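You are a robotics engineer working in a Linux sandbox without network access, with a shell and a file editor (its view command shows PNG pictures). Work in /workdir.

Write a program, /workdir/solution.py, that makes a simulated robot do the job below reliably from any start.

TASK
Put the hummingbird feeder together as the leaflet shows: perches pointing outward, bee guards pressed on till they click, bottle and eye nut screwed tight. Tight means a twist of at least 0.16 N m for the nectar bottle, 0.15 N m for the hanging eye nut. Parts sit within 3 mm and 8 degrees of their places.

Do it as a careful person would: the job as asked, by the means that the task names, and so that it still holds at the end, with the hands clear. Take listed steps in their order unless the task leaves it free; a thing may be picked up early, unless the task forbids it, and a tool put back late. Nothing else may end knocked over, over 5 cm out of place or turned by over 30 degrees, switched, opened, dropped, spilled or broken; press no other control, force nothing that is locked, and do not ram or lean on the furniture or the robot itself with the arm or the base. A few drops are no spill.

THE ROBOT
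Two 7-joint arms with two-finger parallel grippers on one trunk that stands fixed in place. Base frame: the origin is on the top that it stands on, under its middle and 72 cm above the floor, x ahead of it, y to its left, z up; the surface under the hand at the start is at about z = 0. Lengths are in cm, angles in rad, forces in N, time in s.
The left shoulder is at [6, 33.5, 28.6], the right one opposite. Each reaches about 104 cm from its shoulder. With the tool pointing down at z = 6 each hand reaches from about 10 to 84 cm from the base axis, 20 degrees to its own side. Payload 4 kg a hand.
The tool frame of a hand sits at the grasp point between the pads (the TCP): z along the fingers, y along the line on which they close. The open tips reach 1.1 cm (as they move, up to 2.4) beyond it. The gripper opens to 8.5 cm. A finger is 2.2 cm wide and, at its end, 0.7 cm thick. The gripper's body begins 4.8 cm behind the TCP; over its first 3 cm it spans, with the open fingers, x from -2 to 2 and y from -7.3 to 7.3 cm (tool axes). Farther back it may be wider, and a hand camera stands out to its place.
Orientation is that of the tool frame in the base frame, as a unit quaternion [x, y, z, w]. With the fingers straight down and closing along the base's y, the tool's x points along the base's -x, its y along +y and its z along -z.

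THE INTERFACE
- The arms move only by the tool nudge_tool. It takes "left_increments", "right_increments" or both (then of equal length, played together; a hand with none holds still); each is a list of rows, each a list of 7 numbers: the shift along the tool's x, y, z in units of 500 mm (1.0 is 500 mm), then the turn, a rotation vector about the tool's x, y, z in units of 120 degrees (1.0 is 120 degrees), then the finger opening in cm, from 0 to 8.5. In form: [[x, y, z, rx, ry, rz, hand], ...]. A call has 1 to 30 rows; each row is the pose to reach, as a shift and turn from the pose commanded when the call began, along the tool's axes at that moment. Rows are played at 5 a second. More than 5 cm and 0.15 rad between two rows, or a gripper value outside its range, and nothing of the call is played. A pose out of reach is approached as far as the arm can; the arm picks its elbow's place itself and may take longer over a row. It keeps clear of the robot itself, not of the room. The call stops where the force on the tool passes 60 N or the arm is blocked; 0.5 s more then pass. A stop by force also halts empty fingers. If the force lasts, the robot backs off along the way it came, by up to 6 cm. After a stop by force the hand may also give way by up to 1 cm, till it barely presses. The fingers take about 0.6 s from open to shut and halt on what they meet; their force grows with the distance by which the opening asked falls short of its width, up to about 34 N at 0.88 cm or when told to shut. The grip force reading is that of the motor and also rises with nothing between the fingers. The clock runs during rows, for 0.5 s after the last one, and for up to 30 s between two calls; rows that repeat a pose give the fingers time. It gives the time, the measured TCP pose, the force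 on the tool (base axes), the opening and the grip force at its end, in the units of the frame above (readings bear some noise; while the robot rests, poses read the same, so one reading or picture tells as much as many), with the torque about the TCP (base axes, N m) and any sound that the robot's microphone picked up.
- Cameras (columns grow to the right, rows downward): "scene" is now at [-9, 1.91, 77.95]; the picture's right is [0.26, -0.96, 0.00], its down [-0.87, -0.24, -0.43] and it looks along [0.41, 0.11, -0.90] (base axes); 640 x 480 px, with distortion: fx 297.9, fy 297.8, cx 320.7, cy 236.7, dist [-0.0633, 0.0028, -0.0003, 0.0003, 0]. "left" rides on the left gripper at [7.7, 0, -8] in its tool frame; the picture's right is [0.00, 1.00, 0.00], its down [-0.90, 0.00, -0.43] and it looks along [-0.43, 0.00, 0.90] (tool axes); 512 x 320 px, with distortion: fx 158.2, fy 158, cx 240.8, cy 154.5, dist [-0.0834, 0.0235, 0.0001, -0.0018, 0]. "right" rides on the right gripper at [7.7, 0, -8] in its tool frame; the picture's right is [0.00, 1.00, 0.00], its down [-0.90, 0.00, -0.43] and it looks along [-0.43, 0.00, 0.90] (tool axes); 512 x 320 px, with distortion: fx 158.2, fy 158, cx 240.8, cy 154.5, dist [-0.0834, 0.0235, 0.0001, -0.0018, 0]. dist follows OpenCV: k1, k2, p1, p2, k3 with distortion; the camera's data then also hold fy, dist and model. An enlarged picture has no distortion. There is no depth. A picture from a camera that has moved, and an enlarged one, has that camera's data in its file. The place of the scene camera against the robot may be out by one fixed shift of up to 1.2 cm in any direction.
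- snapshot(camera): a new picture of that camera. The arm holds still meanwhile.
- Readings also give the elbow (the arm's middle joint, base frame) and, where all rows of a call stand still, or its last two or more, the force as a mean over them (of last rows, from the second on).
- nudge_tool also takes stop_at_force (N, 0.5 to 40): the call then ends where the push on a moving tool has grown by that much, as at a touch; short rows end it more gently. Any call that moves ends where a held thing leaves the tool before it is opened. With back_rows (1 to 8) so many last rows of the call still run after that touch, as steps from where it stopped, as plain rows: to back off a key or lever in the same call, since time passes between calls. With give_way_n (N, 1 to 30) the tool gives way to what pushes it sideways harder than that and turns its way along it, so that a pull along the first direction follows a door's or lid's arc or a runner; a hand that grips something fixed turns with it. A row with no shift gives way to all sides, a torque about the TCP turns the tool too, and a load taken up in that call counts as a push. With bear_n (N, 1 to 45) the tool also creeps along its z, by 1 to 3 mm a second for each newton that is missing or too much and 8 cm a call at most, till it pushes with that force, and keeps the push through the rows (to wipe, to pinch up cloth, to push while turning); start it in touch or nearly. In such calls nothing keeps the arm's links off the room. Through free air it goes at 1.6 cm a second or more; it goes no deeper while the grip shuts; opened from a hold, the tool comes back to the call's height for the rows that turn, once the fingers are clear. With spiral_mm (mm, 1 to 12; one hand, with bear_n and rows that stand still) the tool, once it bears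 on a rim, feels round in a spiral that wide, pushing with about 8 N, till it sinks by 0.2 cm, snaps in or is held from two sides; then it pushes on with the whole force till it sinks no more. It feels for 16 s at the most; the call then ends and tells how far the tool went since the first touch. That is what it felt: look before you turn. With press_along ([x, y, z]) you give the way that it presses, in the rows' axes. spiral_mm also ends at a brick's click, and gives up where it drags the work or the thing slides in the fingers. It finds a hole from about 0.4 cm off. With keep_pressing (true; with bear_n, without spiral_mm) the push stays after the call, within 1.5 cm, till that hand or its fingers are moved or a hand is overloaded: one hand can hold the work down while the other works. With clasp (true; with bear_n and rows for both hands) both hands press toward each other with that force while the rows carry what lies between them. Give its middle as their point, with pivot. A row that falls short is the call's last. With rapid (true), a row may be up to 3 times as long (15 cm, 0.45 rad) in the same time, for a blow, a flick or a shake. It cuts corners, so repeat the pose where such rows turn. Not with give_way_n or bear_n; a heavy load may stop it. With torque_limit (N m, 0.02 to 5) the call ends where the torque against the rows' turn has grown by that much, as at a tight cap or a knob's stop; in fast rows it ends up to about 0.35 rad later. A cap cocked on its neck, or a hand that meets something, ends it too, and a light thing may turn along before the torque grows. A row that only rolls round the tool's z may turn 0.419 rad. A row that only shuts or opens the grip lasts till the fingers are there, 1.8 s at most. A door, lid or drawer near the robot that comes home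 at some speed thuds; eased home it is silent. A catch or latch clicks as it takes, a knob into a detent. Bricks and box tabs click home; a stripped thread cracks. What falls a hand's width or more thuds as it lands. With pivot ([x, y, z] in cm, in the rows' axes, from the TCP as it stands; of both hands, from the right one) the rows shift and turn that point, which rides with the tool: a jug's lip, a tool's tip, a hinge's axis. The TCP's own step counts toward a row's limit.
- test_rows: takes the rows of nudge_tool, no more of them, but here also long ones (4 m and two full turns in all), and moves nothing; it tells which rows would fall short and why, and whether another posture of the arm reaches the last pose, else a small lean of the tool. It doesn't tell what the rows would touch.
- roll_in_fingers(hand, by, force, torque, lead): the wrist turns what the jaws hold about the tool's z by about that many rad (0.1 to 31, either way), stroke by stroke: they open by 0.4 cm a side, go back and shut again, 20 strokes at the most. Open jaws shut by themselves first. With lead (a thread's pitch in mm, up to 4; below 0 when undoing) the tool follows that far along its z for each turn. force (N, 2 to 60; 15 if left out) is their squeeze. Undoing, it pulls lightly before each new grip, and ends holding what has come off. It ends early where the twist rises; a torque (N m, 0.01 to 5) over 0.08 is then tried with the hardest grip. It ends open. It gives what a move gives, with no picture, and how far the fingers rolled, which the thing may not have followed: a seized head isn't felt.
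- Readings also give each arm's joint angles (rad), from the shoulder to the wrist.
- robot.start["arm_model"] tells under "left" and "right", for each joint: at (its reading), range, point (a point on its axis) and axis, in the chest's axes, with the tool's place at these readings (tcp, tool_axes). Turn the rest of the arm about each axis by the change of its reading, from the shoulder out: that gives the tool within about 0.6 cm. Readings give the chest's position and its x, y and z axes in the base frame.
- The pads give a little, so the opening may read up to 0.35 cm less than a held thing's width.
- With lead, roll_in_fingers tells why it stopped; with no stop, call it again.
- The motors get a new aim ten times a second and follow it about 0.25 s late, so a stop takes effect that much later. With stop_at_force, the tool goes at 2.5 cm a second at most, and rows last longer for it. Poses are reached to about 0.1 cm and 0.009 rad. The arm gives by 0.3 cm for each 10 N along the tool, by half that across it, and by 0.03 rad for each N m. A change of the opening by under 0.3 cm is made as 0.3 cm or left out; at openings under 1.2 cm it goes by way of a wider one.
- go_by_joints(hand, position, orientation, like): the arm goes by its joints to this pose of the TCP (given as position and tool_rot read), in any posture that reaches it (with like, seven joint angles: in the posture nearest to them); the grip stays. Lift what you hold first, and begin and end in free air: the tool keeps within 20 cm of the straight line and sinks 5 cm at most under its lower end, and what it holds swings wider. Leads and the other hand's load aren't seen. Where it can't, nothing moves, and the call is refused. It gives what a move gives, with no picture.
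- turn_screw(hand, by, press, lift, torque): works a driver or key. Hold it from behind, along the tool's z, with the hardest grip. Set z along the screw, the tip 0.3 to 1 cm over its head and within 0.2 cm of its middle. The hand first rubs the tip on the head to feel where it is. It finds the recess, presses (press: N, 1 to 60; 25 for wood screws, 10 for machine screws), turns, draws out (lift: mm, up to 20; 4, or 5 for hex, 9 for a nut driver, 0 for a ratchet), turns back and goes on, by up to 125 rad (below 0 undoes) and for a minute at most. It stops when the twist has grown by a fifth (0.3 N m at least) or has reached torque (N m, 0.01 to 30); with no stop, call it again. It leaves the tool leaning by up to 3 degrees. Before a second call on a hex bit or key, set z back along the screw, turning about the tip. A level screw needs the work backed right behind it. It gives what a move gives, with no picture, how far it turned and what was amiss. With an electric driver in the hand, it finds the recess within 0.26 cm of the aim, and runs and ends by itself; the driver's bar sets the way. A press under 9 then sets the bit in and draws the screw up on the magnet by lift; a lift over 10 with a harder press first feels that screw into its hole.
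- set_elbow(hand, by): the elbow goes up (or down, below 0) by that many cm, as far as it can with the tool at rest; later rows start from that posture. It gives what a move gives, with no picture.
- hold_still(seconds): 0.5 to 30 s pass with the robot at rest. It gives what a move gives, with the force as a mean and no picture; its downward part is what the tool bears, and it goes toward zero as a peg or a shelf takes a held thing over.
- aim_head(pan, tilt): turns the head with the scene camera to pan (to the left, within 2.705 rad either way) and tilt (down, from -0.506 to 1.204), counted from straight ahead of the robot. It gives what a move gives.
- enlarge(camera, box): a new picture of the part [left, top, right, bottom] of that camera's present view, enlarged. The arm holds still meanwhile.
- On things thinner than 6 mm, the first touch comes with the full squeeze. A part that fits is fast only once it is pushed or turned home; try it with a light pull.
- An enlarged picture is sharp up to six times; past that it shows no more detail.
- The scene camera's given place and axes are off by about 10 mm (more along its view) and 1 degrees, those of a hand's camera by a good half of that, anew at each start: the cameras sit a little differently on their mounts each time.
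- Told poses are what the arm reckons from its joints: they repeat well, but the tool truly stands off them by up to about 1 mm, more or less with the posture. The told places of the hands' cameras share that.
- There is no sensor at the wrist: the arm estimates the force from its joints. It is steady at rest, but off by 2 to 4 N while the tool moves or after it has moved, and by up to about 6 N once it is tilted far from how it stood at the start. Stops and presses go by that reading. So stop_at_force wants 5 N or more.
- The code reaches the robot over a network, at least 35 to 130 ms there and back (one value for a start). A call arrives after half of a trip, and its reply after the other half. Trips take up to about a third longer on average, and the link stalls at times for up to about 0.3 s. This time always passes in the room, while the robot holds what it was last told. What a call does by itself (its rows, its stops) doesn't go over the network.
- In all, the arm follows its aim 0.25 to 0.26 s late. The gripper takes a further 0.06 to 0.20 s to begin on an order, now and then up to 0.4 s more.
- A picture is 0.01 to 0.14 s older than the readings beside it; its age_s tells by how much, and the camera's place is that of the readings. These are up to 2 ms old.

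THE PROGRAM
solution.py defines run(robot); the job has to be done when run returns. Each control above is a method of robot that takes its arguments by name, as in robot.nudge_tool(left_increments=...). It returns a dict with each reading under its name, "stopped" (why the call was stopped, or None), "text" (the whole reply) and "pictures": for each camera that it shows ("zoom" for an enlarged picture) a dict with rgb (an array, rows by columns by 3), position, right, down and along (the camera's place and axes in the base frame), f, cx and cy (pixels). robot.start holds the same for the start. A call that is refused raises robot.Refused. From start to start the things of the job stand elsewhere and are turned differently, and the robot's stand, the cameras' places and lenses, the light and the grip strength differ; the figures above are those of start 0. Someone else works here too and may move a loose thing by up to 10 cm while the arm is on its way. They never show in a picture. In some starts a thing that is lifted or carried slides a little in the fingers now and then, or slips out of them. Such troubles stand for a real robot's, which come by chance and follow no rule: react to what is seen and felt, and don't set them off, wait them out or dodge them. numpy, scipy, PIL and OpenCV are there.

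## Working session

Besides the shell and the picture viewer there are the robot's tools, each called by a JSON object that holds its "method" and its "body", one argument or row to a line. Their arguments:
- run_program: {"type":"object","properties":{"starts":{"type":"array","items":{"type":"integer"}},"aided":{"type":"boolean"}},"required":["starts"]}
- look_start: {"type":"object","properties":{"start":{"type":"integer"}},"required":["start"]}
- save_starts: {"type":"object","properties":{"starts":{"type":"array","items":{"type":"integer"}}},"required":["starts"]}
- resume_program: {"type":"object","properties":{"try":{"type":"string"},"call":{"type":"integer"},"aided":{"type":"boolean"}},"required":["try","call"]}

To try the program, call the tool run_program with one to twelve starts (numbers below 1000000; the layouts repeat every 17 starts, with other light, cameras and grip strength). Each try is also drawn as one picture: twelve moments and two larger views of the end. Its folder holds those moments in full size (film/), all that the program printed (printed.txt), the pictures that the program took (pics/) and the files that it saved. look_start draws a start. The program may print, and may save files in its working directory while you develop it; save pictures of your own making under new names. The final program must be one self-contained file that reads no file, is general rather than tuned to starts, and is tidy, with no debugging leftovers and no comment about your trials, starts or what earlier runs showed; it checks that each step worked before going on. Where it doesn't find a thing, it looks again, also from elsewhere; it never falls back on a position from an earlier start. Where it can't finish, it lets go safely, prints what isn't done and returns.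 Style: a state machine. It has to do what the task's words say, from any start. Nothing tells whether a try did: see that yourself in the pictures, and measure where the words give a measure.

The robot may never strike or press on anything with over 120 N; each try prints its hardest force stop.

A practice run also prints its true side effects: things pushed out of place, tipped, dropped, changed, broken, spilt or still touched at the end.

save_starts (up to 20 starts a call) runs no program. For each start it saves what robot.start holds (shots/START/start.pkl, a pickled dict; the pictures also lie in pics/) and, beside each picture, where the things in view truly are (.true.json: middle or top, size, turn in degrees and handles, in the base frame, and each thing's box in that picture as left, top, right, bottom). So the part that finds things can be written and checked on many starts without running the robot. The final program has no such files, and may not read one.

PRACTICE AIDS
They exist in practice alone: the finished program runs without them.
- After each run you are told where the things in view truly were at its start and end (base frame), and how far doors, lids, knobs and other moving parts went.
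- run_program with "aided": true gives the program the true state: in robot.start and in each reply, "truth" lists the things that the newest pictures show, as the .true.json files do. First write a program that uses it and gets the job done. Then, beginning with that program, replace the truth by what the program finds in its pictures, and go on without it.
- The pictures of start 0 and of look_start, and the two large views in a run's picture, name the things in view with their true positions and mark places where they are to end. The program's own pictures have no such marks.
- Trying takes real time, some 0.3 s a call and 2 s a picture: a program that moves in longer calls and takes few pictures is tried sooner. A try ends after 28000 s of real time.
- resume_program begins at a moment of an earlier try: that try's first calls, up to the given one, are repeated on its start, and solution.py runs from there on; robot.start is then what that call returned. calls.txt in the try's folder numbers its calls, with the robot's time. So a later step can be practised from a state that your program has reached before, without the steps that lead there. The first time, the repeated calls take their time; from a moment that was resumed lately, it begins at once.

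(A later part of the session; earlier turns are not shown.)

```bash
cd /workdir && grep -v 'None$' runs/014_start4/log.txt | grep -v 'track_feeder True' | cut -c1-170 | sed -n '/bottle/,$p' | tail -190
```

```text
   164 nudge_tool stopped in row 3 (right hand): the torque grew by the amount asked; the commanded pose is now the measured one 
     164 tot 6.21 sank 0.02 p [52.93 -5.3  15.38] q7 -0.93 F [-1.   0.5  1.1] Tz 0.06 w 5.56
     165 again 0.29 p [52.94 -5.3  15.36] q7 -1.19 F [-2.6 -2.8 11. ] Tz 0.03 w 5.56
     166 bear p [52.94 -5.3  15.36] q7 -1.19 F [-3.  -3.2 12.5] Tz 0.02 w 5.56
     167 tot 8.88 sank 0.11 p [52.91 -5.28 15.25] q7 -3.07 F [-1.7 -1.2 10.1] Tz 0.11 w 5.56
     173 shut p [52.91 -5.3  15.23] q7 -0.41 F [ 0.2 -0.4  0. ] Tz -0.02 w 5.56
     174 bear p [52.92 -5.29 15.23] q7 -0.41 F [-2.3 -3.  11.9] Tz -0.02 w 5.56
     175 tot 12.02 sank 0.15 p [53.01 -5.21 15.08] q7 -3.07 F [-1.7 -0.7 11.3] Tz 0.10 w 5.56
     181 shut p [52.9  -5.24 15.15] q7 -0.45 F [0.7 0.2 0.7] Tz 0.14 w 5.56
     182 bear p [52.91 -5.23 15.15] q7 -0.45 F [-1.6 -2.2 12.6] Tz 0.13 w 5.56
     183 tot 12.60 sank 0.03 p [52.9  -5.19 15.12] q7 -0.96 F [-2.9 -1.2 11.9] Tz 0.08 w 5.56
     184 slow 12.80 p [52.94 -5.19 15.08] q7 -1.13 F [-2.8 -1.  11.8] Tz 0.00 w 5.56
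     185 slow 13.00 p [52.94 -5.18 15.07] q7 -1.31 F [-1.4  0.6 12.1] Tz 0.14 w 5.56
     186 slow 13.20 p [52.95 -5.16 15.06] q7 -1.48 F [-0.5  0.3 11.2] Tz 0.05 w 5.56
     187 slow 13.40 p [52.96 -5.15 15.05] q7 -1.65 F [ 0.  -0.5 11.6] Tz 0.10 w 5.56
     188 slow 13.60 p [52.97 -5.14 15.04] q7 -1.82 F [-0.3  0.8 11.2] Tz 0.16 w 5.56
     189 slow 13.80 p [52.98 -5.14 15.03] q7 -1.99 F [ 0.1  0.8 11.6] Tz 0.10 w 5.56
     190 slow 14.00 p [52.99 -5.14 15.04] q7 -2.15 F [ 0.6  0.5 11.8] Tz 0.15 w 5.56
     191 slow 14.20 p [53.01 -5.14 15.03] q7 -2.32 F [ 0.  -1.  11.7] Tz 0.05 w 5.56
     192 slow 14.40 p [53.03 -5.14 15.02] q7 -2.48 F [-0.3  1.8 11.9] Tz 0.04 w 5.56
     193 slow 14.60 p [53.04 -5.15 15.01] q7 -2.65 F [ 0.7  0.5 12.2] Tz 0.12 w 5.56
     194 slow 14.80 p [53.04 -5.16 15.  ] q7 -2.82 F [ 1.3  0.3 11.6] Tz 0.05 w 5.56
     195 slow 15.00 p [53.05 -5.14 14.97] q7 -2.98 F [-0.1 -0.8 12.3] Tz 0.14 w 5.56
     201 shut p [52.91 -5.26 15.05] q7 -0.30 F [-0.6 -0.9  0.4] Tz -0.05 w 5.56
     202 slow 15.19 p [52.91 -5.24 15.03] q7 -0.48 F [-2.9 -0.8 11.4] Tz 0.11 w 5.56
     203 slow 15.40 p [52.87 -5.25 15.  ] q7 -0.65 F [-3.1 -2.8 11.5] Tz 0.10 w 5.56
     204 slow 15.59 p [52.86 -5.23 14.99] q7 -0.83 F [-1.8 -1.8 12.6] Tz 0.13 w 5.56
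     205 slow 15.79 p [52.87 -5.22 14.98] q7 -1.00 F [-2.5 -1.  11.4] Tz 0.00 w 5.52
     206 slow 15.99 p [52.92 -5.23 14.98] q7 -1.17 F [-1.2 -0.2 11.6] Tz 0.10 w 5.52
     207 slow 16.20 p [52.92 -5.21 14.97] q7 -1.35 F [-0.3 -0.4 11.9] Tz 0.02 w 5.52
     208 slow 16.39 p [52.96 -5.2  14.98] q7 -1.52 F [-0.8  1.6 10.4] Tz 0.10 w 5.52
     209 slow 16.59 p [52.97 -5.2  14.97] q7 -1.69 F [-0.3  1.3 10.7] Tz 0.14 w 5.52
     210 slow 16.80 p [52.98 -5.19 14.96] q7 -1.86 F [ 1.   1.2 11.3] Tz 0.13 w 5.52
     211 slow 17.00 p [53.   -5.19 14.95] q7 -2.03 F [ 1.8  0.8 12.8] Tz 0.12 w 5.52
     212 slow 17.20 p [53.03 -5.2  14.92] q7 -2.19 F [-0.4  0.5 13.3] Tz 0.06 w 5.52
     213 slow 17.39 p [53.05 -5.2  14.91] q7 -2.36 F [ 0.5  0.4 11. ] Tz 0.06 w 5.52
     214 slow 17.60 p [53.06 -5.2  14.9 ] q7 -2.52 F [ 0.4 -1.  11.1] Tz 0.15 w 5.52
     215 slow 17.80 p [53.07 -5.21 14.89] q7 -2.69 F [ 0.1 -0.6 11.5] Tz 0.08 w 5.52
     216 slow 17.99 p [53.07 -5.22 14.88] q7 -2.85 F [ 0.7 -1.5 12.7] Tz 0.15 w 5.52
     217 slow 18.19 p [53.08 -5.23 14.87] q7 -3.02 F [ 0.2 -0.6 11.8] Tz 0.12 w 5.52
     223 shut p [52.93 -5.26 14.96] q7 -0.40 F [-0.6  0.1  0.8] Tz 0.10 w 5.52
     224 slow 18.40 p [52.93 -5.25 14.94] q7 -0.58 F [-2.3 -2.5 12.6] Tz 0.11 w 5.52
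     225 slow 18.59 p [52.93 -5.24 14.93] q7 -0.76 F [-1.9 -2.3 10.6] Tz 0.21 w 5.52
     228 F4 18.74 p [52.9  -5.23 14.93] q7 -0.90 F [ 0.6 -0.4  4.1] Tz 0.14 w 5.52
     229 F4 18.89 p [52.88 -5.27 14.93] q7 -1.03 F [-0.2 -1.2  3.8] Tz 0.28 w 5.52
     230 F4 19.04 p [52.94 -5.24 14.93] q7 -1.16 F [ 0.1 -0.7  4.4] Tz 0.03 w 5.52
     231 F4 19.19 p [52.9  -5.2  14.93] q7 -1.29 F [-0.4 -0.4  2.9] Tz 0.14 w 5.52
     235 F8 19.34 p [52.98 -5.26 14.93] q7 -1.42 F [-0.4  0.9  7.2] Tz 0.19 w 5.52
     236 F8 19.49 p [52.97 -5.32 14.93] q7 -1.55 F [ 1.2 -1.2  7.7] Tz 0.17 w 5.52
     237 F8 19.64 p [52.98 -5.31 14.93] q7 -1.68 F [ 0.4 -0.1  7.7] Tz 0.18 w 5.52
     238 F8 19.79 p [52.96 -5.23 14.93] q7 -1.81 F [0.9 0.5 7.5] Tz 0.22 w 5.52
     242 F12 19.93 p [52.96 -5.21 14.92] q7 -1.93 F [ 0.2 -1.6 11.6] Tz 0.28 w 5.52
     243 F12 20.09 p [53.   -5.24 14.91] q7 -2.06 F [-0.5 -2.5 11.2] Tz 0.34 w 5.52
     244 F12 20.24 p [52.94 -5.22 14.91] q7 -2.19 F [ 0.7  0.1 12.1] Tz 0.33 w 5.52
     245 F12 20.38 p [52.97 -5.24 14.91] q7 -2.31 F [ 0.5 -0.5 12.1] Tz 0.35 w 5.52
     249 F20 20.53 p [53.09 -5.17 14.87] q7 -2.43 F [-0.1 -0.6 18.6] Tz 0.37 w 5.52
     250 F20 20.67 p [53.08 -5.06 14.88] q7 -2.56 F [-1.1 -1.2 19.6] Tz 0.65 w 5.52
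     251 F20 20.82 p [53.12 -5.05 14.87] q7 -2.68 F [-0.1 -2.3 20.8] Tz 0.52 w 5.52
     252 F20 20.98 p [53.06 -5.07 14.87] q7 -2.81 F [ 0.6 -0.7 20.8] Tz 0.47 w 5.52
   258 track_feeder False [0. 0. 0. 0. 0. 0.] s [0.54 0.03]
     259 shut p [52.87 -5.29 14.86] q7 -0.06 F [-0.7  0.8  0.8] Tz -0.02 w 5.52
     262 F32 21.10 p [53.09 -4.94 14.8 ] q7 -0.17 F [-0.4 -0.9 30. ] Tz 0.80 w 5.52
     263 F32 21.25 p [53.11 -4.95 14.77] q7 -0.31 F [-1.2 -0.8 30.2] Tz 0.76 w 5.48
     264 F32 21.41 p [53.11 -4.86 14.69] q7 -0.45 F [ 0.  -0.5 32.7] Tz 0.83 w 5.52
     265 F32 21.56 p [53.2  -4.88 14.7 ] q7 -0.59 F [ 0.6  0.1 32.4] Tz 0.60 w 5.52
     268 open p [53.14 -4.95 14.71] q7 -0.59 F [ 0.1 -0.1 -0.3] Tz 0.11 w 7.6
   271 track_feeder False [0. 0. 0. 0. 0. 0.] s [0.44 0.23]
   273 seated True [-0.1  -0.14  0.01 -0.53  0.51  0.  ] s 0.68 seen 1.00
[25] #273 t=492 cpu=83 w=853 choose 
[26] #273 t=492 cpu=83 w=853 look ant moat [26.07 19.33 -0.01] tilt 0 s 0.65
[27] #281 t=509 cpu=90 w=877 make_plan ant moat [26.11 19.51  0.01] tilt 2 s 0.72
   transfer right seat 0 0 2.27 lean 2>0 w 5.3 open 7.1 7.1 to [53.53 -4.65 15.39] tilt 0
[28] #281 t=509 cpu=92 w=879 pick 
   285 track True [-0.03  0.06 -0.01  0.91 -0.26  0.22] z -0.03 s 0.65
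[29] #289 t=526 cpu=92 w=894 carry 
   293 measure_load True [-0.02  0.03  0.03 -0.29  0.46  0.24] s 0.58 w 5.24 y 0.06
[30] #294 t=532 cpu=94 w=904 insert 
   297 measure_load True [-0.    0.    0.   -0.04  0.    0.16] s 0.59 w 5.24 y 0.06
    local [-0.36  0.03  0.  ] 0.79 0.00
   299 nudge_tool stopped in row 10 (right hand): the force on the tool changed by as much as was asked; the commanded pose now  
   300 nudge_tool stopped in row 5 (right hand): it sank and bears again, or is held from two sides; the commanded pose is now t {'the right tool went since the first tou
    spiral [-0.22  0.01  2.83] -> [-0.33  0.11 -0.21]
    release at [-0.33  0.11 -0.21]
[31] #302 t=546 cpu=95 w=922 verify 
   305 seated True [-0.15  0.12 -0.08 -0.7  -1.79  0.  ] s 0.57 seen 0.95
[32] #305 t=547 cpu=95 w=926 choose 
[33] #305 t=547 cpu=96 w=927 search 
[34] #308 t=551 cpu=99 w=934 choose 
[35] #308 t=551 cpu=99 w=934 look eye nut [9.72 5.96 1.55] tilt 110 s 0.65
[36] #312 t=556 cpu=101 w=944 make_plan eye nut [9.69 5.96 1.48] tilt 109 s 0.88
   transfer left aside 0 0 0.12 lean 59>50 w 2.87 open 4.7 4.7 to [62. 30.  0.] tilt 0
[37] #312 t=556 cpu=103 w=945 pick 
   319 track True [ 0.08 -0.12 -0.01 -0.6  -0.15 -0.19] z 0.00 s 0.81
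[38] #323 t=582 cpu=103 w=971 carry 
   327 measure_load True [-0.04 -0.07  0.08 -0.61  0.21 -1.3 ] s 0.76 w 2.88 y -0.08
[39] #327 t=592 cpu=104 w=989 set_down 
[40] #331 t=598 cpu=104 w=998 choose 
[41] #331 t=598 cpu=104 w=998 look eye nut [62.15 29.94  0.  ] tilt 0 s 0.76
[42] #335 t=604 cpu=106 w=1010 make_plan eye nut [62.18 29.91  0.  ] tilt 0 s 0.81
   transfer left seat 0 0 0.14 lean 0>0 w 0.47 open 2.3 2.3 to [53.35 -4.69 17.39] tilt 0
[43] #335 t=604 cpu=106 w=1010 pick 
   339 track True [-0.02 -0.01 -0.   -0.08 -0.37 -0.23] z -0.01 s 0.89
[44] #343 t=616 cpu=106 w=1025 carry 
   347 measure_load True [-0.04 -0.02 -0.01 -0.67 -0.68  0.12] s 0.88 w 0.48 y -0.09
[45] #348 t=624 cpu=108 w=1047 insert 
   leeway 0.45 5.25
   351 measure_load True [ 0.04  0.   -0.01  0.08  0.83 -0.32] s 0.85 w 0.48 y -0.08
    local [ 0.03  0.08 -0.01] 0.63 0.00
    touch [0.03 0.05 0.85] rel 0.86
    bear [0.02 0.01 0.83] rel 0.84
     354 before p [53.29 -4.61 22.15] q7 -2.28 F [-1.4 -1.5  9.2] Tz 0.16 w 0.48
     355 after p [53.34 -4.59 22.09] q7 0.59 F [ 1.8 -0.4  8. ] Tz 0.06 w 0.48
    release at [0.21 0.08 0.77]
   362 seated True [-0.   -0.11 -0.04  1.43  0.58 -1.47] s 0.82 seen 1.00
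[46] #362 t=644 cpu=110 w=1104 screw 
   leeway 3.60 2.25
     368 shut p [53.23 -4.89 22.66] q7 0.65 F [1.1 0.6 1. ] Tz 0.06 w 0.48
     369 bear p [53.24 -4.91 22.65] q7 0.64 F [-0.8  2.6 12. ] Tz 0.06 w 0.48
     370 tot 5.28 sank 0.04 p [53.3  -4.83 22.61] q7 2.63 F [ 1.   2.8 11.9] Tz 0.17 w 0.48
     376 shut p [53.18 -4.89 22.6 ] q7 0.24 F [ 0.8  2.  -2. ] Tz 0.14 w 0.48
     377 bear p [53.32 -4.89 22.58] q7 0.24 F [-2.8  0.7 12.5] Tz 0.12 w 0.48
     378 tot 8.42 sank 0.06 p [53.38 -5.15 22.52] q7 3.07 F [ 1.7 -3.6 10.8] Tz 0.13 w 0.48
   383 track_feeder False [0. 0. 0. 0. 0. 0.] s [0.33 0.33]
     384 shut p [53.22 -4.92 22.4 ] q7 0.22 F [ 1.2 -2.1 -0.2] Tz 0.02 w 0.48
     385 bear p [53.23 -4.93 22.39] q7 0.22 F [-1.  -0.7 13. ] Tz 0.02 w 0.48
     386 tot 11.57 sank 0.07 p [53.22 -4.86 22.32] q7 3.06 F [-0.8  1.6 11.5] Tz 0.07 w 0.48
   391 track_feeder False [0. 0. 0. 0. 0. 0.] s [0.35 0.35]
     392 shut p [53.27 -4.88 22.25] q7 0.24 F [-0.4  1.8  0.5] Tz 0.23 w 0.48
     393 bear p [53.28 -4.88 22.25] q7 0.24 F [-2.5  2.9 12.3] Tz 0.24 w 0.48
     394 tot 14.70 sank 0.05 p [53.35 -4.93 22.2 ] q7 3.07 F [ 1.6  1.3 11.4] Tz 0.09 w 0.48
     400 shut p [53.24 -4.87 22.18] q7 0.26 F [ 0.6  1.2 -0.4] Tz -0.07 w 0.48
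     401 bear p [53.25 -4.87 22.18] q7 0.26 F [-1.6  2.2 11.5] Tz -0.07 w 0.48
   402 nudge_tool stopped in row 3 (left hand): the torque grew by the amount asked; the commanded pose is now the measured one 
     402 tot 15.08 sank 0.01 p [53.25 -4.87 22.17] q7 0.59 F [ 1.9  0.8 -1.5] Tz 0.12 w 0.48
     403 again 0.30 p [53.27 -4.86 22.16] q7 0.87 F [-1.2  0.7 11.9] Tz -0.01 w 0.48
     404 bear p [53.27 -4.86 22.16] q7 0.87 F [-1.2  0.7 11.8] Tz -0.01 w 0.48
   405 nudge_tool stopped in row 11 (left hand): the torque grew by the amount asked; the commanded pose is now the measured one 
     405 tot 17.27 sank 0.04 p [53.32 -4.91 22.12] q7 2.56 F [ 1.6  0.9 -0.7] Tz 0.17 w 0.48
     406 again 0.29 p [53.34 -4.92 22.11] q7 2.82 F [-1.1  0.9 11. ] Tz 0.16 w 0.48
     412 shut p [53.34 -4.88 22.06] q7 0.00 F [ 0.5  0.3 -2.7] Tz 0.11 w 0.48
     413 bear p [53.35 -4.89 22.05] q7 0.00 F [-1.8  1.6 12.1] Tz 0.12 w 0.48
     414 tot 20.98 sank 0.07 p [53.31 -4.89 21.98] q7 3.08 F [-2.7  2.7 11.7] Tz 0.20 w 0.48
     420 shut p [53.3  -4.89 21.97] q7 0.26 F [-0.2  0.7 -1. ] Tz 0.04 w 0.48
     421 bear p [53.32 -4.89 21.96] q7 0.26 F [-2.6  1.8 12.2] Tz 0.04 w 0.48
     422 tot 24.13 sank 0.09 p [53.35 -4.96 21.87] q7 3.08 F [-2.2  1.  11.6] Tz 0.13 w 0.48
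     428 shut p [53.3  -4.91 21.9 ] q7 0.28 F [ 2.4  0.1 -1. ] Tz 0.14 w 0.48
     429 bear p [53.31 -4.91 21.89] q7 0.28 F [ 0.   1.3 12.3] Tz 0.15 w 0.48
     430 tot 27.27 sank 0.07 p [53.45 -4.99 21.82] q7 3.08 F [ 1.7  0.  12.8] Tz 0.14 w 0.48
     436 shut p [53.29 -4.89 21.83] q7 0.29 F [ 0.4 -0.3 -0.3] Tz 0.04 w 0.48
     437 bear p [53.3  -4.89 21.83] q7 0.29 F [-1.6  0.8 11.5] Tz 0.05 w 0.48
     438 tot 30.41 sank 0.08 p [53.39 -4.96 21.75] q7 3.08 F [ 0.9 -0.1 10.7] Tz 0.12 w 0.48
     444 shut p [53.31 -4.92 21.78] q7 0.29 F [ 1.4  1.5 -2.6] Tz -0.04 w 0.48
     445 bear p [53.32 -4.92 21.77] q7 0.29 F [-1.2  2.7 12.2] Tz -0.01 w 0.48
     446 tot 33.55 sank 0.09 p [53.37 -4.92 21.68] q7 3.08 F [-0.2  1.  11.7] Tz 0.17 w 0.48
     452 shut p [53.34 -4.89 21.64] q7 0.32 F [ 1.6 -1.1 -1.5] Tz 0.08 w 0.48
     453 bear p [53.35 -4.89 21.63] q7 0.31 F [-0.6 -0.2 11.9] Tz 0.08 w 0.48
     454 tot 36.70 sank 0.08 p [53.39 -4.93 21.55] q7 3.08 F [-1.   1.4 13. ] Tz 0.08 w 0.48
     460 shut p [53.31 -4.88 21.57] q7 0.32 F [ 2.6  0.4 -1.5] Tz 0.06 w 0.48
     461 bear p [53.32 -4.88 21.57] q7 0.32 F [ 0.2  1.6 11.9] Tz 0.08 w 0.48
   462 nudge_tool stopped in row 8 (left hand): the torque grew by the amount asked; the commanded pose is now the measured one 
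     462 tot 38.01 sank 0.02 p [53.38 -4.87 21.55] q7 1.52 F [ 3.5 -0.1 -1. ] Tz 0.08 w 0.48
   463 nudge_tool stopped in row 3 (left hand): the torque grew by the amount asked; the commanded pose is now the measured one 
     463 again 0.05 p [53.35 -5.02 21.56] q7 1.56 F [-0.4  1.2 -0.1] Tz 0.29 w 0.48
     466 F4 38.21 p [53.43 -4.94 21.55] q7 1.69 F [ 0.9 -1.7  2.8] Tz 0.14 w 0.48
     467 F4 38.36 p [53.52 -4.97 21.55] q7 1.82 F [-0.5 -1.9  4.3] Tz 0.22 w 0.48
     468 F4 38.51 p [53.51 -4.96 21.55] q7 1.96 F [ 0.7 -0.7  0.8] Tz 0.18 w 0.48
     469 F4 38.66 p [53.47 -4.95 21.55] q7 2.09 F [1.  0.4 5.8] Tz 0.23 w 0.48
     473 F8 38.81 p [53.5  -4.99 21.55] q7 2.23 F [-0.1 -0.5  6. ] Tz 0.30 w 0.48
     474 F8 38.96 p [53.52 -4.99 21.55] q7 2.36 F [-0.6 -0.6  7.9] Tz 0.24 w 0.48
     475 F8 39.11 p [53.54 -4.99 21.55] q7 2.49 F [ 1.9 -0.4  8. ] Tz 0.30 w 0.48
     476 F8 39.26 p [53.46 -5.04 21.57] q7 2.62 F [ 1.5 -2.3  6.9] Tz 0.18 w 0.48
   482 track_feeder False [0. 0. 0. 0. 0. 0.] s [0.77 0.21]
     483 shut p [53.35 -4.96 21.61] q7 -0.25 F [ 2.3  0.9 -1.5] Tz 0.16 w 0.48
     486 F12 39.39 p [53.56 -4.94 21.63] q7 -0.13 F [ 1.1  0.8 11.5] Tz 0.29 w 0.48
     487 F12 39.55 p [53.53 -4.95 21.62] q7 0.02 F [-0.9  0.  12.9] Tz 0.35 w 0.48
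     488 F12 39.70 p [53.54 -4.98 21.62] q7 0.15 F [ 2.   0.3 10.6] Tz 0.37 w 0.48
     489 F12 39.84 p [53.53 -4.99 21.62] q7 0.29 F [ 1.   0.4 10.7] Tz 0.31 w 0.48
     493 F20 39.98 p [53.62 -5.01 21.61] q7 0.42 F [ 0.1 -0.1 21. ] Tz 0.60 w 0.52
     494 F20 40.14 p [53.64 -5.01 21.6 ] q7 0.56 F [ 0.2  0.4 20.5] Tz 0.40 w 0.52
     495 F20 40.29 p [53.68 -5.02 21.62] q7 0.70 F [ 0.4  1.8 18.4] Tz 0.58 w 0.52
     496 F20 40.44 p [53.66 -5.09 21.58] q7 0.83 F [-1.4  0.1 19.3] Tz 0.37 w 0.52
     500 F32 40.59 p [53.69 -5.09 21.31] q7 0.97 F [ 2.  -2.1 27.1] Tz 0.69 w 0.6
     501 F32 40.73 p [53.7  -5.09 21.29] q7 1.10 F [-1.6  0.1 31.1] Tz 0.79 w 0.68
     502 F32 40.88 p [53.74 -5.08 21.3 ] q7 1.24 F [ 0.1 -0.7 32.3] Tz 0.67 w 0.72
     503 F32 41.03 p [53.78 -5.18 21.3 ] q7 1.36 F [-0.7  1.3 32.4] Tz 0.99 w 0.72
     506 open p [53.61 -5.1  21.33] q7 1.36 F [ 2.5 -0.8 -0.4] Tz 0.05 w 3.8
   510 seated False [  0.02   0.08   0.04   0.46   0.61 -12.2 ] s 0.77 seen 1.00
[47] #510 t=891 cpu=122 w=1742 choose 
[48] #510 t=891 cpu=122 w=1742 finish 
[49] #511 t=895 cpu=122 w=1746 end 
```

```bash
cd /workdir && grep -il crack runs/014_start*/*.txt; for s in 0 2 4 6 9 13; do echo "== $s"; grep -h -o "heard[^}]*" runs/014_start$s/log.txt | sort | uniq -c | head -5; grep -E '^    (rim|touch|bear|rel|spiral|release)|leeway|variant' runs/014_start$s/log.txt | cut -c1-100 | tr '\n' ';' ; echo; grep -E ' F(4|8|12|20|32) ' runs/014_start$s/log.txt | awk '{printf "%s:%s ", $2, $(NF-2)}'; echo; done; cat runs/014_start4/printed.txt | tail -20 | cut -c1-300
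```

```text
== 0
variant 0;    release at [-0.01 -0.04  0.01];    rim [-0.49  0.56  1.26];    touch [0.09 0.03 0.78] rel 0.90;    bear [0.07 0.01 0.77] rel 0.90;    release at [0.05 0.01 0.78];

== 2
      1 heard': 'thud'
variant 1;    release at [0.01 0.04 0.04];    rim [ 0.8  -0.16  1.29];    touch [0.04 0.05 1.31] rel 1.41;    bear [0.04 0.05 1.27] rel 1.37;    spiral [0.04 0.05 1.27] -> [-0.27 -0.36  0.79];    rel 0.89;    release at [-0.28 -0.28  0.8 ];   leeway 1.50 4.50;    spiral [ 0.01 -0.01  2.95] -> [-0.05 -0.08 -0.15];    release at [-0.05 -0.08 -0.15];
F4:0.14 F4:0.10 F4:0.11 F4:0.21 F8:0.11 F8:0.17 F8:0.27 F8:0.00 F12:0.39 F12:0.29 F12:0.37 F12:0.30 F20:0.52 F20:0.38 F20:0.56 F20:0.57 F32:0.88 F32:0.62 F32:0.76 F32:0.69 
== 4
variant 1;    spiral [0.04 0.02 1.93] -> [-0.19  0.13 -0.09];    release at [-0.19  0.13 -0.09];    rim [-0.58 -0.41  1.39];    touch [-0.    0.1   0.88] rel 0.88;    bear [-0.02  0.11  0.88] rel 0.88;    release at [-0.    0.09  0.88];   leeway 3.45 2.70;    spiral [-0.22  0.01  2.83] -> [-0.33  0.11 -0.21];    release at [-0.33  0.11 -0.21];   leeway 0.45 5.25;    touch [0.03 0.05 0.85] rel 0.86;    bear [0.02 0.01 0.83] rel 0.84;    release at [0.21 0.08 0.77];   leeway 3.60 2.25;
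F4:0.14 F4:0.28 F4:0.03 F4:0.14 F8:0.19 F8:0.17 F8:0.18 F8:0.22 F12:0.28 F12:0.34 F12:0.33 F12:0.35 F20:0.37 F20:0.65 F20:0.52 F20:0.47 F32:0.80 F32:0.76 F32:0.83 F32:0.60 F4:0.14 F4:0.22 F4:0.18 F4:0.23 F8:0.30 F8:0.24 F8:0.30 F8:0.18 F12:0.29 F12:0.35 F12:0.37 F12:0.31 F20:0.60 F20:0.40 F20:0.58 F20:0.37 F32:0.69 F32:0.79 F32:0.67 F32:0.99 
== 6
variant 0;    release at [ 0.08 -0.07  0.01];    rim [-0.72  0.12  1.28];    touch [0.07 0.01 0.81] rel 0.91;    bear [0.06 0.02 0.81] rel 0.91;    release at [ 0.05 -0.01  0.8 ];   leeway 2.55 3.00;    release at [ 0.04 -0.04 -0.21];   leeway 1.20 4.20;    touch [0.   0.09 0.86] rel 0.85;    bear [0.   0.09 0.85] rel 0.84;    release at [0.03 0.08 0.79];   leeway 4.35 1.05;
F4:0.23 F4:0.13 F4:0.04 F4:0.17 F8:0.27 F8:0.23 F8:0.24 F8:0.26 F12:0.21 F12:0.35 F12:0.40 F12:0.34 F4:0.15 F4:0.23 F4:0.19 F4:0.09 F8:0.17 F8:0.26 F8:0.24 F8:0.23 F12:0.27 F12:0.21 F12:0.29 F12:0.31 F20:0.53 F20:0.56 F20:0.53 F20:0.67 F32:0.71 F32:0.84 F32:0.88 F32:0.67 
== 9
variant 0;    release at [ 0.   -0.09 -0.04];    rim [-0.72  0.1   1.28];    touch [ 0.01 -0.1   0.81] rel 0.92;    bear [ 0.04 -0.16  0.79] rel 0.91;    release at [ 0.04 -0.15  0.8 ];   leeway 3.30 3.00;    release at [-0.11 -0.07 -0.17];   leeway 4.65 1.35;    touch [ 0.11 -0.01  0.8 ] rel 0.82;    bear [ 0.12 -0.02  0.79] rel 0.81;    release at [0.22 0.04 0.76];   leeway 5.25 0.30;
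F4:0.04 F4:0.00 F4:0.10 F4:-0.01 F8:0.23 F8:0.28 F8:0.12 F8:0.05 F12:0.26 F12:0.31 F12:0.29 F12:0.28 F4:0.15 F4:0.00 F4:0.02 F4:0.18 F8:0.10 F8:0.07 F8:0.12 F8:0.06 F12:0.10 F12:0.17 F12:0.19 F12:0.24 F20:0.28 F20:0.26 F20:0.49 F20:0.30 F32:0.75 F32:0.82 F32:0.76 F32:0.74 
== 13
      1 heard': 'thud', 'hardest press of base, trunk or arm so far': '61 N', 'stops so far': 1, 'stopped (left hand)': 'the held thing left the tool; the commanded pose is now the measured one'
variant 0;    release at [ 0.03 -0.06 -0.07];    rim [-0.38 -0.65  1.04];    touch [0.18 0.02 0.56] rel 0.91;    bear [0.17 0.02 0.56] rel 0.91;    release at [0.18 0.03 0.56];   leeway 3.30 3.00;    release at [ 0.09  0.05 -0.27];
F4:0.11 F4:-0.05 F4:0.00 F4:-0.07 F8:-0.09 F8:0.09 F8:0.03 F8:0.24 F12:0.27 F12:0.30 F12:0.15 F12:0.24 
```

```bash
cd /workdir && for s in 2 6 9 13; do echo "== $s"; grep -E ' (tot|again|slow) ' runs/014_start$s/log.txt | awk '{ if ($2=="tot") printf "| tot %s sank %s Tz %s ", $3, $5, $(NF-2); else printf "%s%s:%s ", substr($2,1,1), $3, $(NF-2)}' | fold -w 200; echo; done
```

```text
== 2
| tot 3.15 sank 0.16 Tz 0.20 | tot 6.28 sank 0.15 Tz 0.09 | tot 9.42 sank 0.16 Tz 0.08 | tot 12.56 sank 0.16 Tz 0.01 s12.76:0.09 s12.96:0.12 s13.16:-0.04 s13.36:0.01 s13.56:0.12 s13.76:0.22 s13.96:0.0
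1 s14.16:0.05 s14.36:0.15 s14.56:0.23 s14.76:0.11 s14.97:0.02 s15.16:0.00 s15.36:0.04 s15.56:-0.03 s15.76:0.05 s15.95:0.09 s16.16:0.05 s16.36:0.07 s16.55:0.02 s16.75:0.07 s16.95:0.08 s17.15:0.11 s17.3
5:0.00 s17.55:0.12 s17.75:-0.02 s17.95:0.14 s18.16:0.05 s18.35:0.15 s18.55:0.17 
== 6
| tot 2.91 sank 0.14 Tz 0.09 | tot 6.04 sank 0.16 Tz 0.07 | tot 9.18 sank 0.14 Tz 0.00 | tot 12.32 sank 0.15 Tz -0.02 | tot 12.60 sank 0.02 Tz 0.01 s12.80:0.07 s13.00:0.12 s13.20:0.08 s13.40:0.12 s13.
60:0.03 s13.80:0.17 s13.99:0.05 s14.20:0.13 s14.40:0.11 s14.59:0.13 s14.79:0.08 s15.00:0.07 s15.20:0.07 s15.39:0.15 s15.59:0.01 s15.79:0.06 s15.99:0.02 s16.19:0.01 s16.39:0.02 s16.60:0.08 s16.80:0.10 
s16.99:0.10 s17.19:0.00 s17.40:0.14 s17.59:0.06 s17.80:0.12 s17.99:0.14 s18.19:0.04 s18.39:0.00 s18.58:0.21 | tot 4.09 sank 0.03 Tz 0.11 | tot 7.22 sank 0.09 Tz 0.15 | tot 8.21 sank 0.01 Tz 0.00 a0.30
:0.12 | tot 10.37 sank 0.02 Tz 0.08 | tot 13.51 sank 0.05 Tz 0.16 | tot 16.65 sank 0.06 Tz 0.16 | tot 19.79 sank 0.06 Tz 0.05 | tot 22.93 sank 0.07 Tz 0.09 | tot 26.08 sank 0.08 Tz 0.18 | tot 29.22 sa
nk 0.07 Tz 0.07 | tot 32.36 sank 0.09 Tz 0.09 | tot 35.50 sank 0.09 Tz 0.18 | tot 38.53 sank 0.05 Tz 0.08 a0.06:0.18 
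== 9
| tot 2.90 sank 0.15 Tz -0.05 | tot 6.04 sank 0.18 Tz -0.06 | tot 9.18 sank 0.16 Tz 0.01 | tot 12.32 sank 0.16 Tz -0.11 | tot 12.59 sank 0.01 Tz -0.07 s12.80:0.04 s13.00:-0.05 s13.19:0.06 s13.40:-0.12
 s13.60:-0.11 s13.80:0.19 s14.00:-0.05 s14.20:0.02 s14.39:-0.03 s14.59:0.04 s14.79:-0.06 s15.00:0.05 s15.20:-0.01 s15.39:-0.14 s15.60:-0.10 s15.80:0.01 s16.00:-0.07 s16.20:0.06 s16.40:0.04 s16.60:-0.0
1 s16.79:-0.14 s16.99:-0.03 s17.19:-0.03 s17.40:-0.08 s17.60:-0.09 s17.80:-0.03 s18.00:-0.04 s18.20:-0.07 s18.40:-0.12 s18.59:0.19 | tot 3.33 sank 0.01 Tz 0.07 | tot 6.48 sank 0.09 Tz 0.00 | tot 9.62 
sank 0.08 Tz 0.04 | tot 12.76 sank 0.07 Tz -0.14 | tot 15.90 sank 0.11 Tz -0.04 | tot 19.04 sank 0.11 Tz 0.01 | tot 22.19 sank 0.09 Tz -0.02 | tot 25.33 sank 0.09 Tz -0.05 | tot 25.54 sank 0.00 Tz -0.
19 a0.31:-0.05 | tot 28.47 sank 0.07 Tz -0.10 | tot 31.61 sank 0.07 Tz -0.05 | tot 34.75 sank 0.10 Tz -0.06 | tot 37.89 sank 0.09 Tz 0.11 | tot 39.12 sank 0.03 Tz -0.03 a0.08:0.02 
== 13
| tot 2.90 sank 0.16 Tz 0.02 | tot 6.04 sank 0.15 Tz -0.05 | tot 9.18 sank 0.14 Tz -0.16 | tot 10.93 sank 0.08 Tz 0.01 a0.30:-0.16 | tot 11.62 sank 0.01 Tz 0.04 a0.30:-0.05 | tot 12.60 sank 0.03 Tz -0
.02 s12.79:0.01 s13.00:0.01 s13.20:-0.10 s13.39:-0.15 s13.60:-0.05 s13.80:-0.10 s14.00:-0.05 s14.19:0.00 s14.40:0.08 s14.59:0.03 s14.79:0.06 s14.99:0.12 s15.20:0.01 s15.39:-0.16 s15.60:-0.02 s15.79:-0
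.02 s15.99:-0.15 s16.19:-0.18 s16.39:-0.13 s16.59:-0.17 s16.79:-0.10 s16.99:0.01 s17.19:-0.05 s17.39:-0.03 s17.59:-0.07 s17.79:-0.06 s17.99:-0.13 s18.20:-0.06 s18.39:0.03 s18.58:0.20 
```

```bash
cd /workdir && cat src/c_parts.py && ls runs/014_start6 && ls runs/014_start6/pics | tail -8; tail -12 runs/014_start6/log.txt | cut -c1-160;  tail -7 runs/014_start9/log.txt | cut -c1-160
```

```text
# ---------------------------------------------------------------- the things on the table

USUAL, RESTING, LEANING = range(3)


class Grip:
    """A way to pinch a part: the closing axis, the places that the pads should cover, and the width.

    Only an exact grip is good enough for putting the part on the feeder.
    """

    def __init__(self, axis, places, width, exact=True):
        self.axis, self.places, self.width, self.exact = unit(axis), np.array(places, float), width, exact


def round_grips(width, heights, count=12, spread=0.0, off_centre=0.0):
    """Grips across the z axis, from evenly spaced sides."""
    return [Grip(turn(Z * a)[:3, 0], carry(turn(Z * a), [(off_centre * (-1) ** k, y, z) for z in heights
                                                       for y in {-spread, 0.0, spread}]), width)
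            for k, a in enumerate(np.arange(count) * 2 * PI / count)]


class Kind:
    """A sort of thing. Its z axis points up when it is assembled.

    period: the turn about z that leaves it looking the same, 0 if any does.
    rests: the (tilt, spin) angles in degrees at which it lies on a table, the handiest first.
    leans: other tilts at which it may be found.
    drops: how far it may be tipped from its handiest rest and still fall back when it is let go.
    """

    def __init__(self, name, meshes, colour=None, count=1, period=2 * PI, rests=((0, 0),), leans=(),
                 drops=(), grips=(), inner=1.0, spacing=0.25):
        self.name, self.colour, self.count, self.period = name, colour, count, period
        self.grips, self.inner = list(grips), inner
        self.solid = Solid(*meshes, spacing=spacing)
        self.tree = cKDTree(self.solid.cloud)
        self.spacing, self.paints = spacing, [(colour, self.solid)]
        self.girth = norm(self.solid.points[:, :2]).max()
        self.balls = np.pad(thinned(self.solid.cloud, self.solid.radius / 3.5), ((0, 0), (0, 1)), constant_values=0.1)
        self.twins = [turn(Z * a) for a in np.arange(0, 2 * PI - 0.01, period or PI / 6)]
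        self.rests = [turn(Y * tilt * DEG) @ turn(Z * spin * DEG) for tilt, spin in rests]
        self.drops = [[turn(turn(Z * a)[:3, 1] * tip * DEG) @ self.rests[0] for a in np.arange(16 if tip else 1) * PI / 8]
                      for tip in drops]
        spins = np.arange(0, period, PI / 6) if period > PI / 2 else [0.0]
        tipped = [turn(Y * tilt * DEG) @ turn(Z * spin) for tilt in leans for spin in spins]
        self.attitudes, self.ranks = [], []
        for k, lie in enumerate(self.rests + tipped):
            span = max(period, 0.1) if abs(lie[2, 2]) > 0.999 else 2 * PI
            yaws = np.arange(0, span - 0.01, np.clip(0.8 / self.solid.radius, 4 * DEG, 15 * DEG))
            self.attitudes += [self.lowered(turn(Z * yaw) @ lie) for yaw in yaws]
            self.ranks += [USUAL if k == 0 else RESTING if k < len(rests) else LEANING] * len(yaws)
        self.attitudes = np.array(self.attitudes)

    def lowered(self, pose, level=0.0):
        """The pose, moved up or down until the lowest point is at a level."""
        return shift(0, 0, level - carry(pose, self.solid.points)[:, 2].min()) @ pose

    def twin_near(self, pose, other):
        """Of the poses that look like the given one, the nearest to another."""
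        rot = pose[:3, :3].T @ other[:3, :3]
        spin = np.arctan2(rot[1, 0] - rot[0, 1], rot[0, 0] + rot[1, 1])
        return pose @ turn(Z * (spin - wrap(spin, self.period) if self.period else spin))

    def at_rest(self, pose):
        """The nearest pose in which it would lie on the table, and how far it has to tip for that."""
        up = pose[2, :3]
        ups = [(rest @ twin)[2, :3] for rest in self.rests for twin in self.twins]
        if self.period < PI / 2:
            ups = [np.r_[unit(up[:2] + 1e-9) * norm(other[:2]), other[2]] for other in ups]
        nearest = min(ups, key=lambda other: angle(up, other))
        tip = rotvec(swing(pose[:3, :3] @ nearest, Z)[:3, :3])
        return self.lowered(turn_about(tip, carry(pose, self.solid.middle)) @ pose), norm(tip)


def pipe(inner, outer, bottom, top, sides=24):
    return lathe([(inner, bottom), (outer, bottom), (outer, top), (inner, top), (inner, bottom)], sides)


def disc(radius, bottom, top, sides=24):
    return lathe([(0, bottom), (radius, bottom), (radius, top), (0, top)], sides)


def basin_meshes():
    dish = lathe([(0, 0), (7.02, 0), (7.02, 2.0), (6.62, 2.0), (6.62, 0.3), (1.6, 0.3), (1.6, 3.4),
                  (1.32, 3.4), (1.32, 1.0), (0, 1.0)], 48)
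    tube = lathe([(0, 0.25), (0.37, 0.25), (0.37, 3.9), (0.3, 4.08), (0.17, 4.08), (0.17, 4.05), (0, 4.05)], 16)
    socket = lathe([(0, 0), (0.72, 0), (0.72, 1.8), (0.44, 1.8), (0.325, 1.65), (0.325, 0.4), (0, 0.4)],
                   4, np.sqrt(2))
    return [dish] + repeated(5, placed(shift(TUBE_CIRCLE, 0, 0), tube),
                             placed(shift(SOCKET_CIRCLE, 0, 0) @ turn(Z * PI / 4), socket))


def cover_meshes():
    plate = lathe([(1.9, 0), (7.2, 0), (7.2, 0.35), (2.3, 0.35), (2.3, 1.4), (1.9, 1.4), (1.9, 0)], 48)
    return [plate] + repeated(5, placed(shift(TUBE_CIRCLE, 0, 0), disc(0.485, 0.34, 0.355, 16)))


def flower_meshes():
    phi = np.arange(40) * PI / 20
    aside = wrap(phi, 2 * PI / 5) / (PI / 5)
    edge = 1.905 - 0.2 * aside ** 2 - 0.05 * aside ** 4
    rings = [(0.7, 0.2), (edge, 0.37), (edge, 0.89), (0.7, 0.75), (0.7, 0.2)]
    petals = skin([np.column_stack([r * np.cos(phi), r * np.sin(phi), z + 0 * phi]) for r, z in rings])
    return [petals, lathe([(0.45, 0), (0.91, 0), (0.91, 0.9), (0.575, 0.9), (0.45, 0.77), (0.45, 0)])]


def guard_meshes():
    arc, around = np.linspace(0, PI, 9)[:, None], np.arange(10) * PI / 5
    out = 0.083 * np.cos(around)
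    rib = skin(np.stack([(0.767 + out) * np.cos(arc), 0.083 * np.sin(around) + 0 * arc,
                         0.7 + (0.865 + out) * np.sin(arc)], -1))
    return [pipe(0.79, 0.856, 0, 0.7)] + [placed(turn(Z * k * PI / 4), rib) for k in range(4)]


def perch_meshes():
    return [block((-0.635, 0.635), (-0.635, 0.635), (0, 1.29), 0.08),
            block((-0.29, 0.29), (-0.29, 0.29), (-1.2, 0.1), 0.05),
            block((0, 3.4), (-0.24, 0.24), (0.36, 0.84), 0.07), rod((3.4, -1.5, 0.6), (3.4, 1.5, 0.6), 0.3)]


def perch_grips():
    face = [(x, 0, z) for x in (-0.35, 0.35) for z in (0.4, 0.9)]
    shaft = [(x, 0, 0.6) for x in (1.2, 1.85, 2.5)]
    ends = [(1.53, y, 0.6) for y in (-0.4, 0, 0.4)]
    return ([Grip(axis, face, 1.3) for axis in (Y, -Y)]
            + [Grip(axis, shaft, 0.5, exact=False) for axis in (Y, -Y, Z, -Z)]
            + [Grip(axis, ends, 4.35, exact=False) for axis in (X, -X)])


def nut_meshes():
    return [lathe([(0, 0.9), (0.51, 0.9), (0.51, 0), (1.18, 0), (1.18, 1.11), (0, 1.11)]),
            placed(shift(0, 0, 2.6) @ turn(Y * PI / 2), hoop(1.2, 0.233))]


def nut_grips():
    eye = [(0, y, z) for y in (-0.8, 0.8) for z in (1.8, 2.6, 3.4)]
    return ([Grip(axis, eye, 0.47) for axis in (X, -X)]
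            + [Grip(axis, [(0, 0, z) for z in (0.3, 0.55, 0.8)], 2.37, exact=False) for axis in (X, -X, Y, -Y)]
            + [Grip(axis, [(0, 0, z) for z in (2.3, 2.6, 2.9)], 2.87, exact=False) for axis in (Y, -Y)])


def bottle_meshes():
    body = lathe([(0, 0), (1.15, 0), (1.15, 1.39), (2.12, 1.39), (2.12, 1.79), (1.35, 1.79), (2.5, 3.57),
                  (2.745, 4.05), (2.745, 12.2), (2.65, 12.5), (2.33, 12.71), (2.33, 13.29), (0, 13.29)], 32)
    return [body] + [pipe(2.7, 2.76, 5.83 + 1.53 * k, 5.95 + 1.53 * k, 32) for k in range(4)]


def rack_meshes():
    posts = [block((-0.88, 0.88), (0.82, 2.58), (0.5, 2.6)), block((-0.8, 0.8), (-0.75, -0.25), (0.5, 2.95))]
    return [block((-15.45, 15.45), (-2.93, 2.93), (0, 1.1))] + [
        placed(shift(6.6 * k, 0, 0), post) for k in range(-2, 3) for post in posts]


TUBE_CIRCLE, SOCKET_CIRCLE, FIFTH = 4.7, 8.15, 2 * PI / 5
STUD = disc(0.365, 13.25, 16.42, 16)
TUMBLED = np.arange(20, 180, 20)

BASIN = Kind("basin", basin_meshes(), "white", period=FIFTH)
COVER = Kind("cover", cover_meshes(), "red", period=FIFTH, leans=(10, 20), grips=round_grips(4.6, (0.8, 1.2), 20))
COVER.paints.append(("white", Solid(disc(1.9, 0, 1.4))))
FLOWER = Kind("flower", flower_meshes(), "white", 5, FIFTH, ((0, 0), (180, 0)), TUMBLED, (0, 30, 50, 62),
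              round_grips(3.6, (0.65,), 10, 0.7, 0.09), spacing=0.15)
GUARD = Kind("bee guard", guard_meshes(), "gold", 5, PI / 4, ((0, 0), (90, 0), (117, 0)), (20, 40, 60, 140, 160, 180),
             (0, 12, 24), round_grips(1.7, (0.3, 0.5, 0.7), 16), inner=0.5, spacing=0.1)
PERCH = Kind("perch", perch_meshes(), "green", 5, rests=((23.5, 0), (174, 0), (88, 108), (88, -108)), leans=TUMBLED,
             drops=(0, 15, 28, 45), grips=perch_grips(), inner=0.3, spacing=0.15)
BOTTLE = Kind("bottle", bottle_meshes() + [STUD], "red", period=0, rests=((90, 0), (0, 0)), leans=(70, 80, 100, 110),
              grips=round_grips(5.55, (10.2, 10.8, 11.4)) + round_grips(5.55, (7.4, 8.0, 8.6)), spacing=0.35)
BOTTLE.paints += [("gold", Solid(STUD)), ("white", BOTTLE.solid)]
MOAT = Kind("ant moat", [lathe([(0.45, 0), (2.25, 0), (2.66, 2.15), (2.38, 2.15), (2.0, 0.3), (0.9, 0.3), (0.9, 2.0),
                                (0.57, 2.0), (0.45, 1.85), (0.45, 0)], 32)],
            "green", period=0, rests=((0, 0), (180, 0)), leans=TUMBLED, drops=(0, 25, 45, 57),
            grips=round_grips(5.3, (1.5, 1.8, 2.1)))
MOAT.paints.append(("white", MOAT.solid))
NUT = Kind("eye nut", nut_meshes(), "gold", period=PI, rests=((0, 0), (109, 0)), leans=TUMBLED, drops=(0, 12, 24),
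           grips=nut_grips(), spacing=0.15)
RACK = Kind("rack", rack_meshes(), "wood", inner=0.5, spacing=0.35)
STAND = Kind("stand", [block((-3.55, 3.55), (-3.55, 3.55), (0, 1.1)), pipe(1.3, 2.4, 0.5, 2.75)], "wood",
             period=PI / 2, inner=0.5, spacing=0.3)
SHEET = turn(Y * PI / 6)
LEAFLET = Kind("leaflet", [placed(SHEET, block((0, 0.3), (-21.2, 21.2), (0, 30.3))),
                           block((0, 18.8), (-21.2, 21.2), (0, 0.2))], inner=0.0, spacing=1.0)
LEAFLET.paints = [(colour, LEAFLET.solid) for colour in ("red", "green", "gold", "wood", "white")]
TABLE_SIZE = np.array([123.5, 86.0])
TABLE = Kind("table", [block(*np.outer(TABLE_SIZE, [-0.5, 0.5]), (-0.05, 0))], period=PI, inner=0.0, spacing=10)
PARTS = (COVER, FLOWER, GUARD, PERCH, BOTTLE, MOAT, NUT)
BY_SIZE = (COVER, BOTTLE, RACK, STAND, MOAT, FLOWER, PERCH, NUT, GUARD)
calls.txt
film
film.png
log.pkl
log.txt
pics
printed.txt
solution.py
v0012.jpg
v0016.jpg
v0020.jpg
v0024.jpg
v0028.jpg
v0032.jpg
v0036.jpg
v0040.jpg
v0044.jpg
v0048.jpg
v0050.jpg
v0053.jpg
v0055.jpg
v0058.jpg
v0061.jpg
v0064.jpg
v0068.jpg
v0077.jpg
v0078.jpg
v0081.jpg
v0087.jpg
v0088.jpg
v0091.jpg
v0097.jpg
v0106.jpg
v0107.jpg
v0110.jpg
v0117.jpg
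v0122.jpg
v0123.jpg
v0128.jpg
v0137.jpg
v0144.jpg
v0151.jpg
v0158.jpg
v0178.jpg
v0199.jpg
v0203.jpg
v0208.jpg
v0210.jpg
v0215.jpg
v0217.jpg
v0222.jpg
v0227.jpg
v0228.jpg
v0229.jpg
v0232.jpg
v0233.jpg
v0237.jpg
v0244.jpg
v0245.jpg
v0248.jpg
v0254.jpg
v0255.jpg
v0259.jpg
v0263.jpg
v0266.jpg
v0278.jpg
v0281.jpg
v0284.jpg
v0285.jpg
v0291.jpg
v0301.jpg
v0304.jpg
v0305.jpg
v0311.jpg
v0320.jpg
v0327.jpg
v0328.jpg
v0332.jpg
v0339.jpg
v0340.jpg
v0343.jpg
v0348.jpg
v0353.jpg
v0354.jpg
v0358.jpg
v0366.jpg
v0373.jpg
v0384.jpg
v0391.jpg
v0399.jpg
v0406.jpg
v0413.jpg
v0420.jpg
v0428.jpg
v0435.jpg
v0442.jpg
v0451.jpg
v0454.jpg
v0459.jpg
v0461.jpg
v0466.jpg
v0468.jpg
v0473.jpg
v0475.jpg
v0480.jpg
v0482.jpg
v0487.jpg
v0492.jpg
v0493.jpg
v0494.jpg
536_zoom.json
536_zoom.png
542_zoom.json
542_zoom.png
543_zoom.json
543_zoom.png
544_zoom.json
544_zoom.png
     483 F32 41.11 p [30.1  19.11 21.34] q7 1.98 F [-0.6 -1.9 29.9] Tz 0.71 w 0.5
     484 F32 41.25 p [30.11 19.09 21.34] q7 2.12 F [-1.2 -2.9 31.6] Tz 0.84 w 0.58
     485 F32 41.41 p [30.1  19.16 21.34] q7 2.28 F [-2.4 -2.  32.8] Tz 0.88 w 0.58
     486 F32 41.56 p [30.12 19.1  21.34] q7 2.42 F [-2.5 -3.6 31.1] Tz 0.67 w 0.58
     489 open p [29.81 19.29 21.33] q7 2.44 F [-2.1 -2.   0.7] Tz 0.06 w 3.82
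   492 track_feeder False [0. 0. 0. 0. 0. 0.] s [0.06 0.06]
   493 track_feeder False [0. 0. 0. 0. 0. 0.] s [0.6 0.1]
   493 track_feeder True [-0.29 -0.03 -0.01 -0.03 -0.25 -1.33] s [0.66 0.54]
   494 seated True [ 0.27  0.07  0.05  0.09 -0.41 -5.05] s 0.84 seen 1.00
[58] #494 t=823 cpu=133 w=1612 choose 
[59] #494 t=823 cpu=133 w=1612 finish 
[60] #495 t=829 cpu=133 w=1617 end 
     475 open p [51.39  4.61 21.19] q7 1.35 F [ 0.4 -0.6 -2.5] Tz 0.03 w 3.79
   478 track_feeder False [0. 0. 0. 0. 0. 0.] s [0.77 0.22]
   479 track_feeder True [ 0.34 -0.43  0.    0.06 -0.08  1.96] s [0.68 0.45]
   480 seated False [-0.11  0.4   0.03  0.9   0.9   6.31] s 0.58 seen 1.00
[43] #480 t=816 cpu=111 w=1587 choose 
[44] #480 t=816 cpu=111 w=1587 finish 
[45] #481 t=821 cpu=111 w=1591 end 
```

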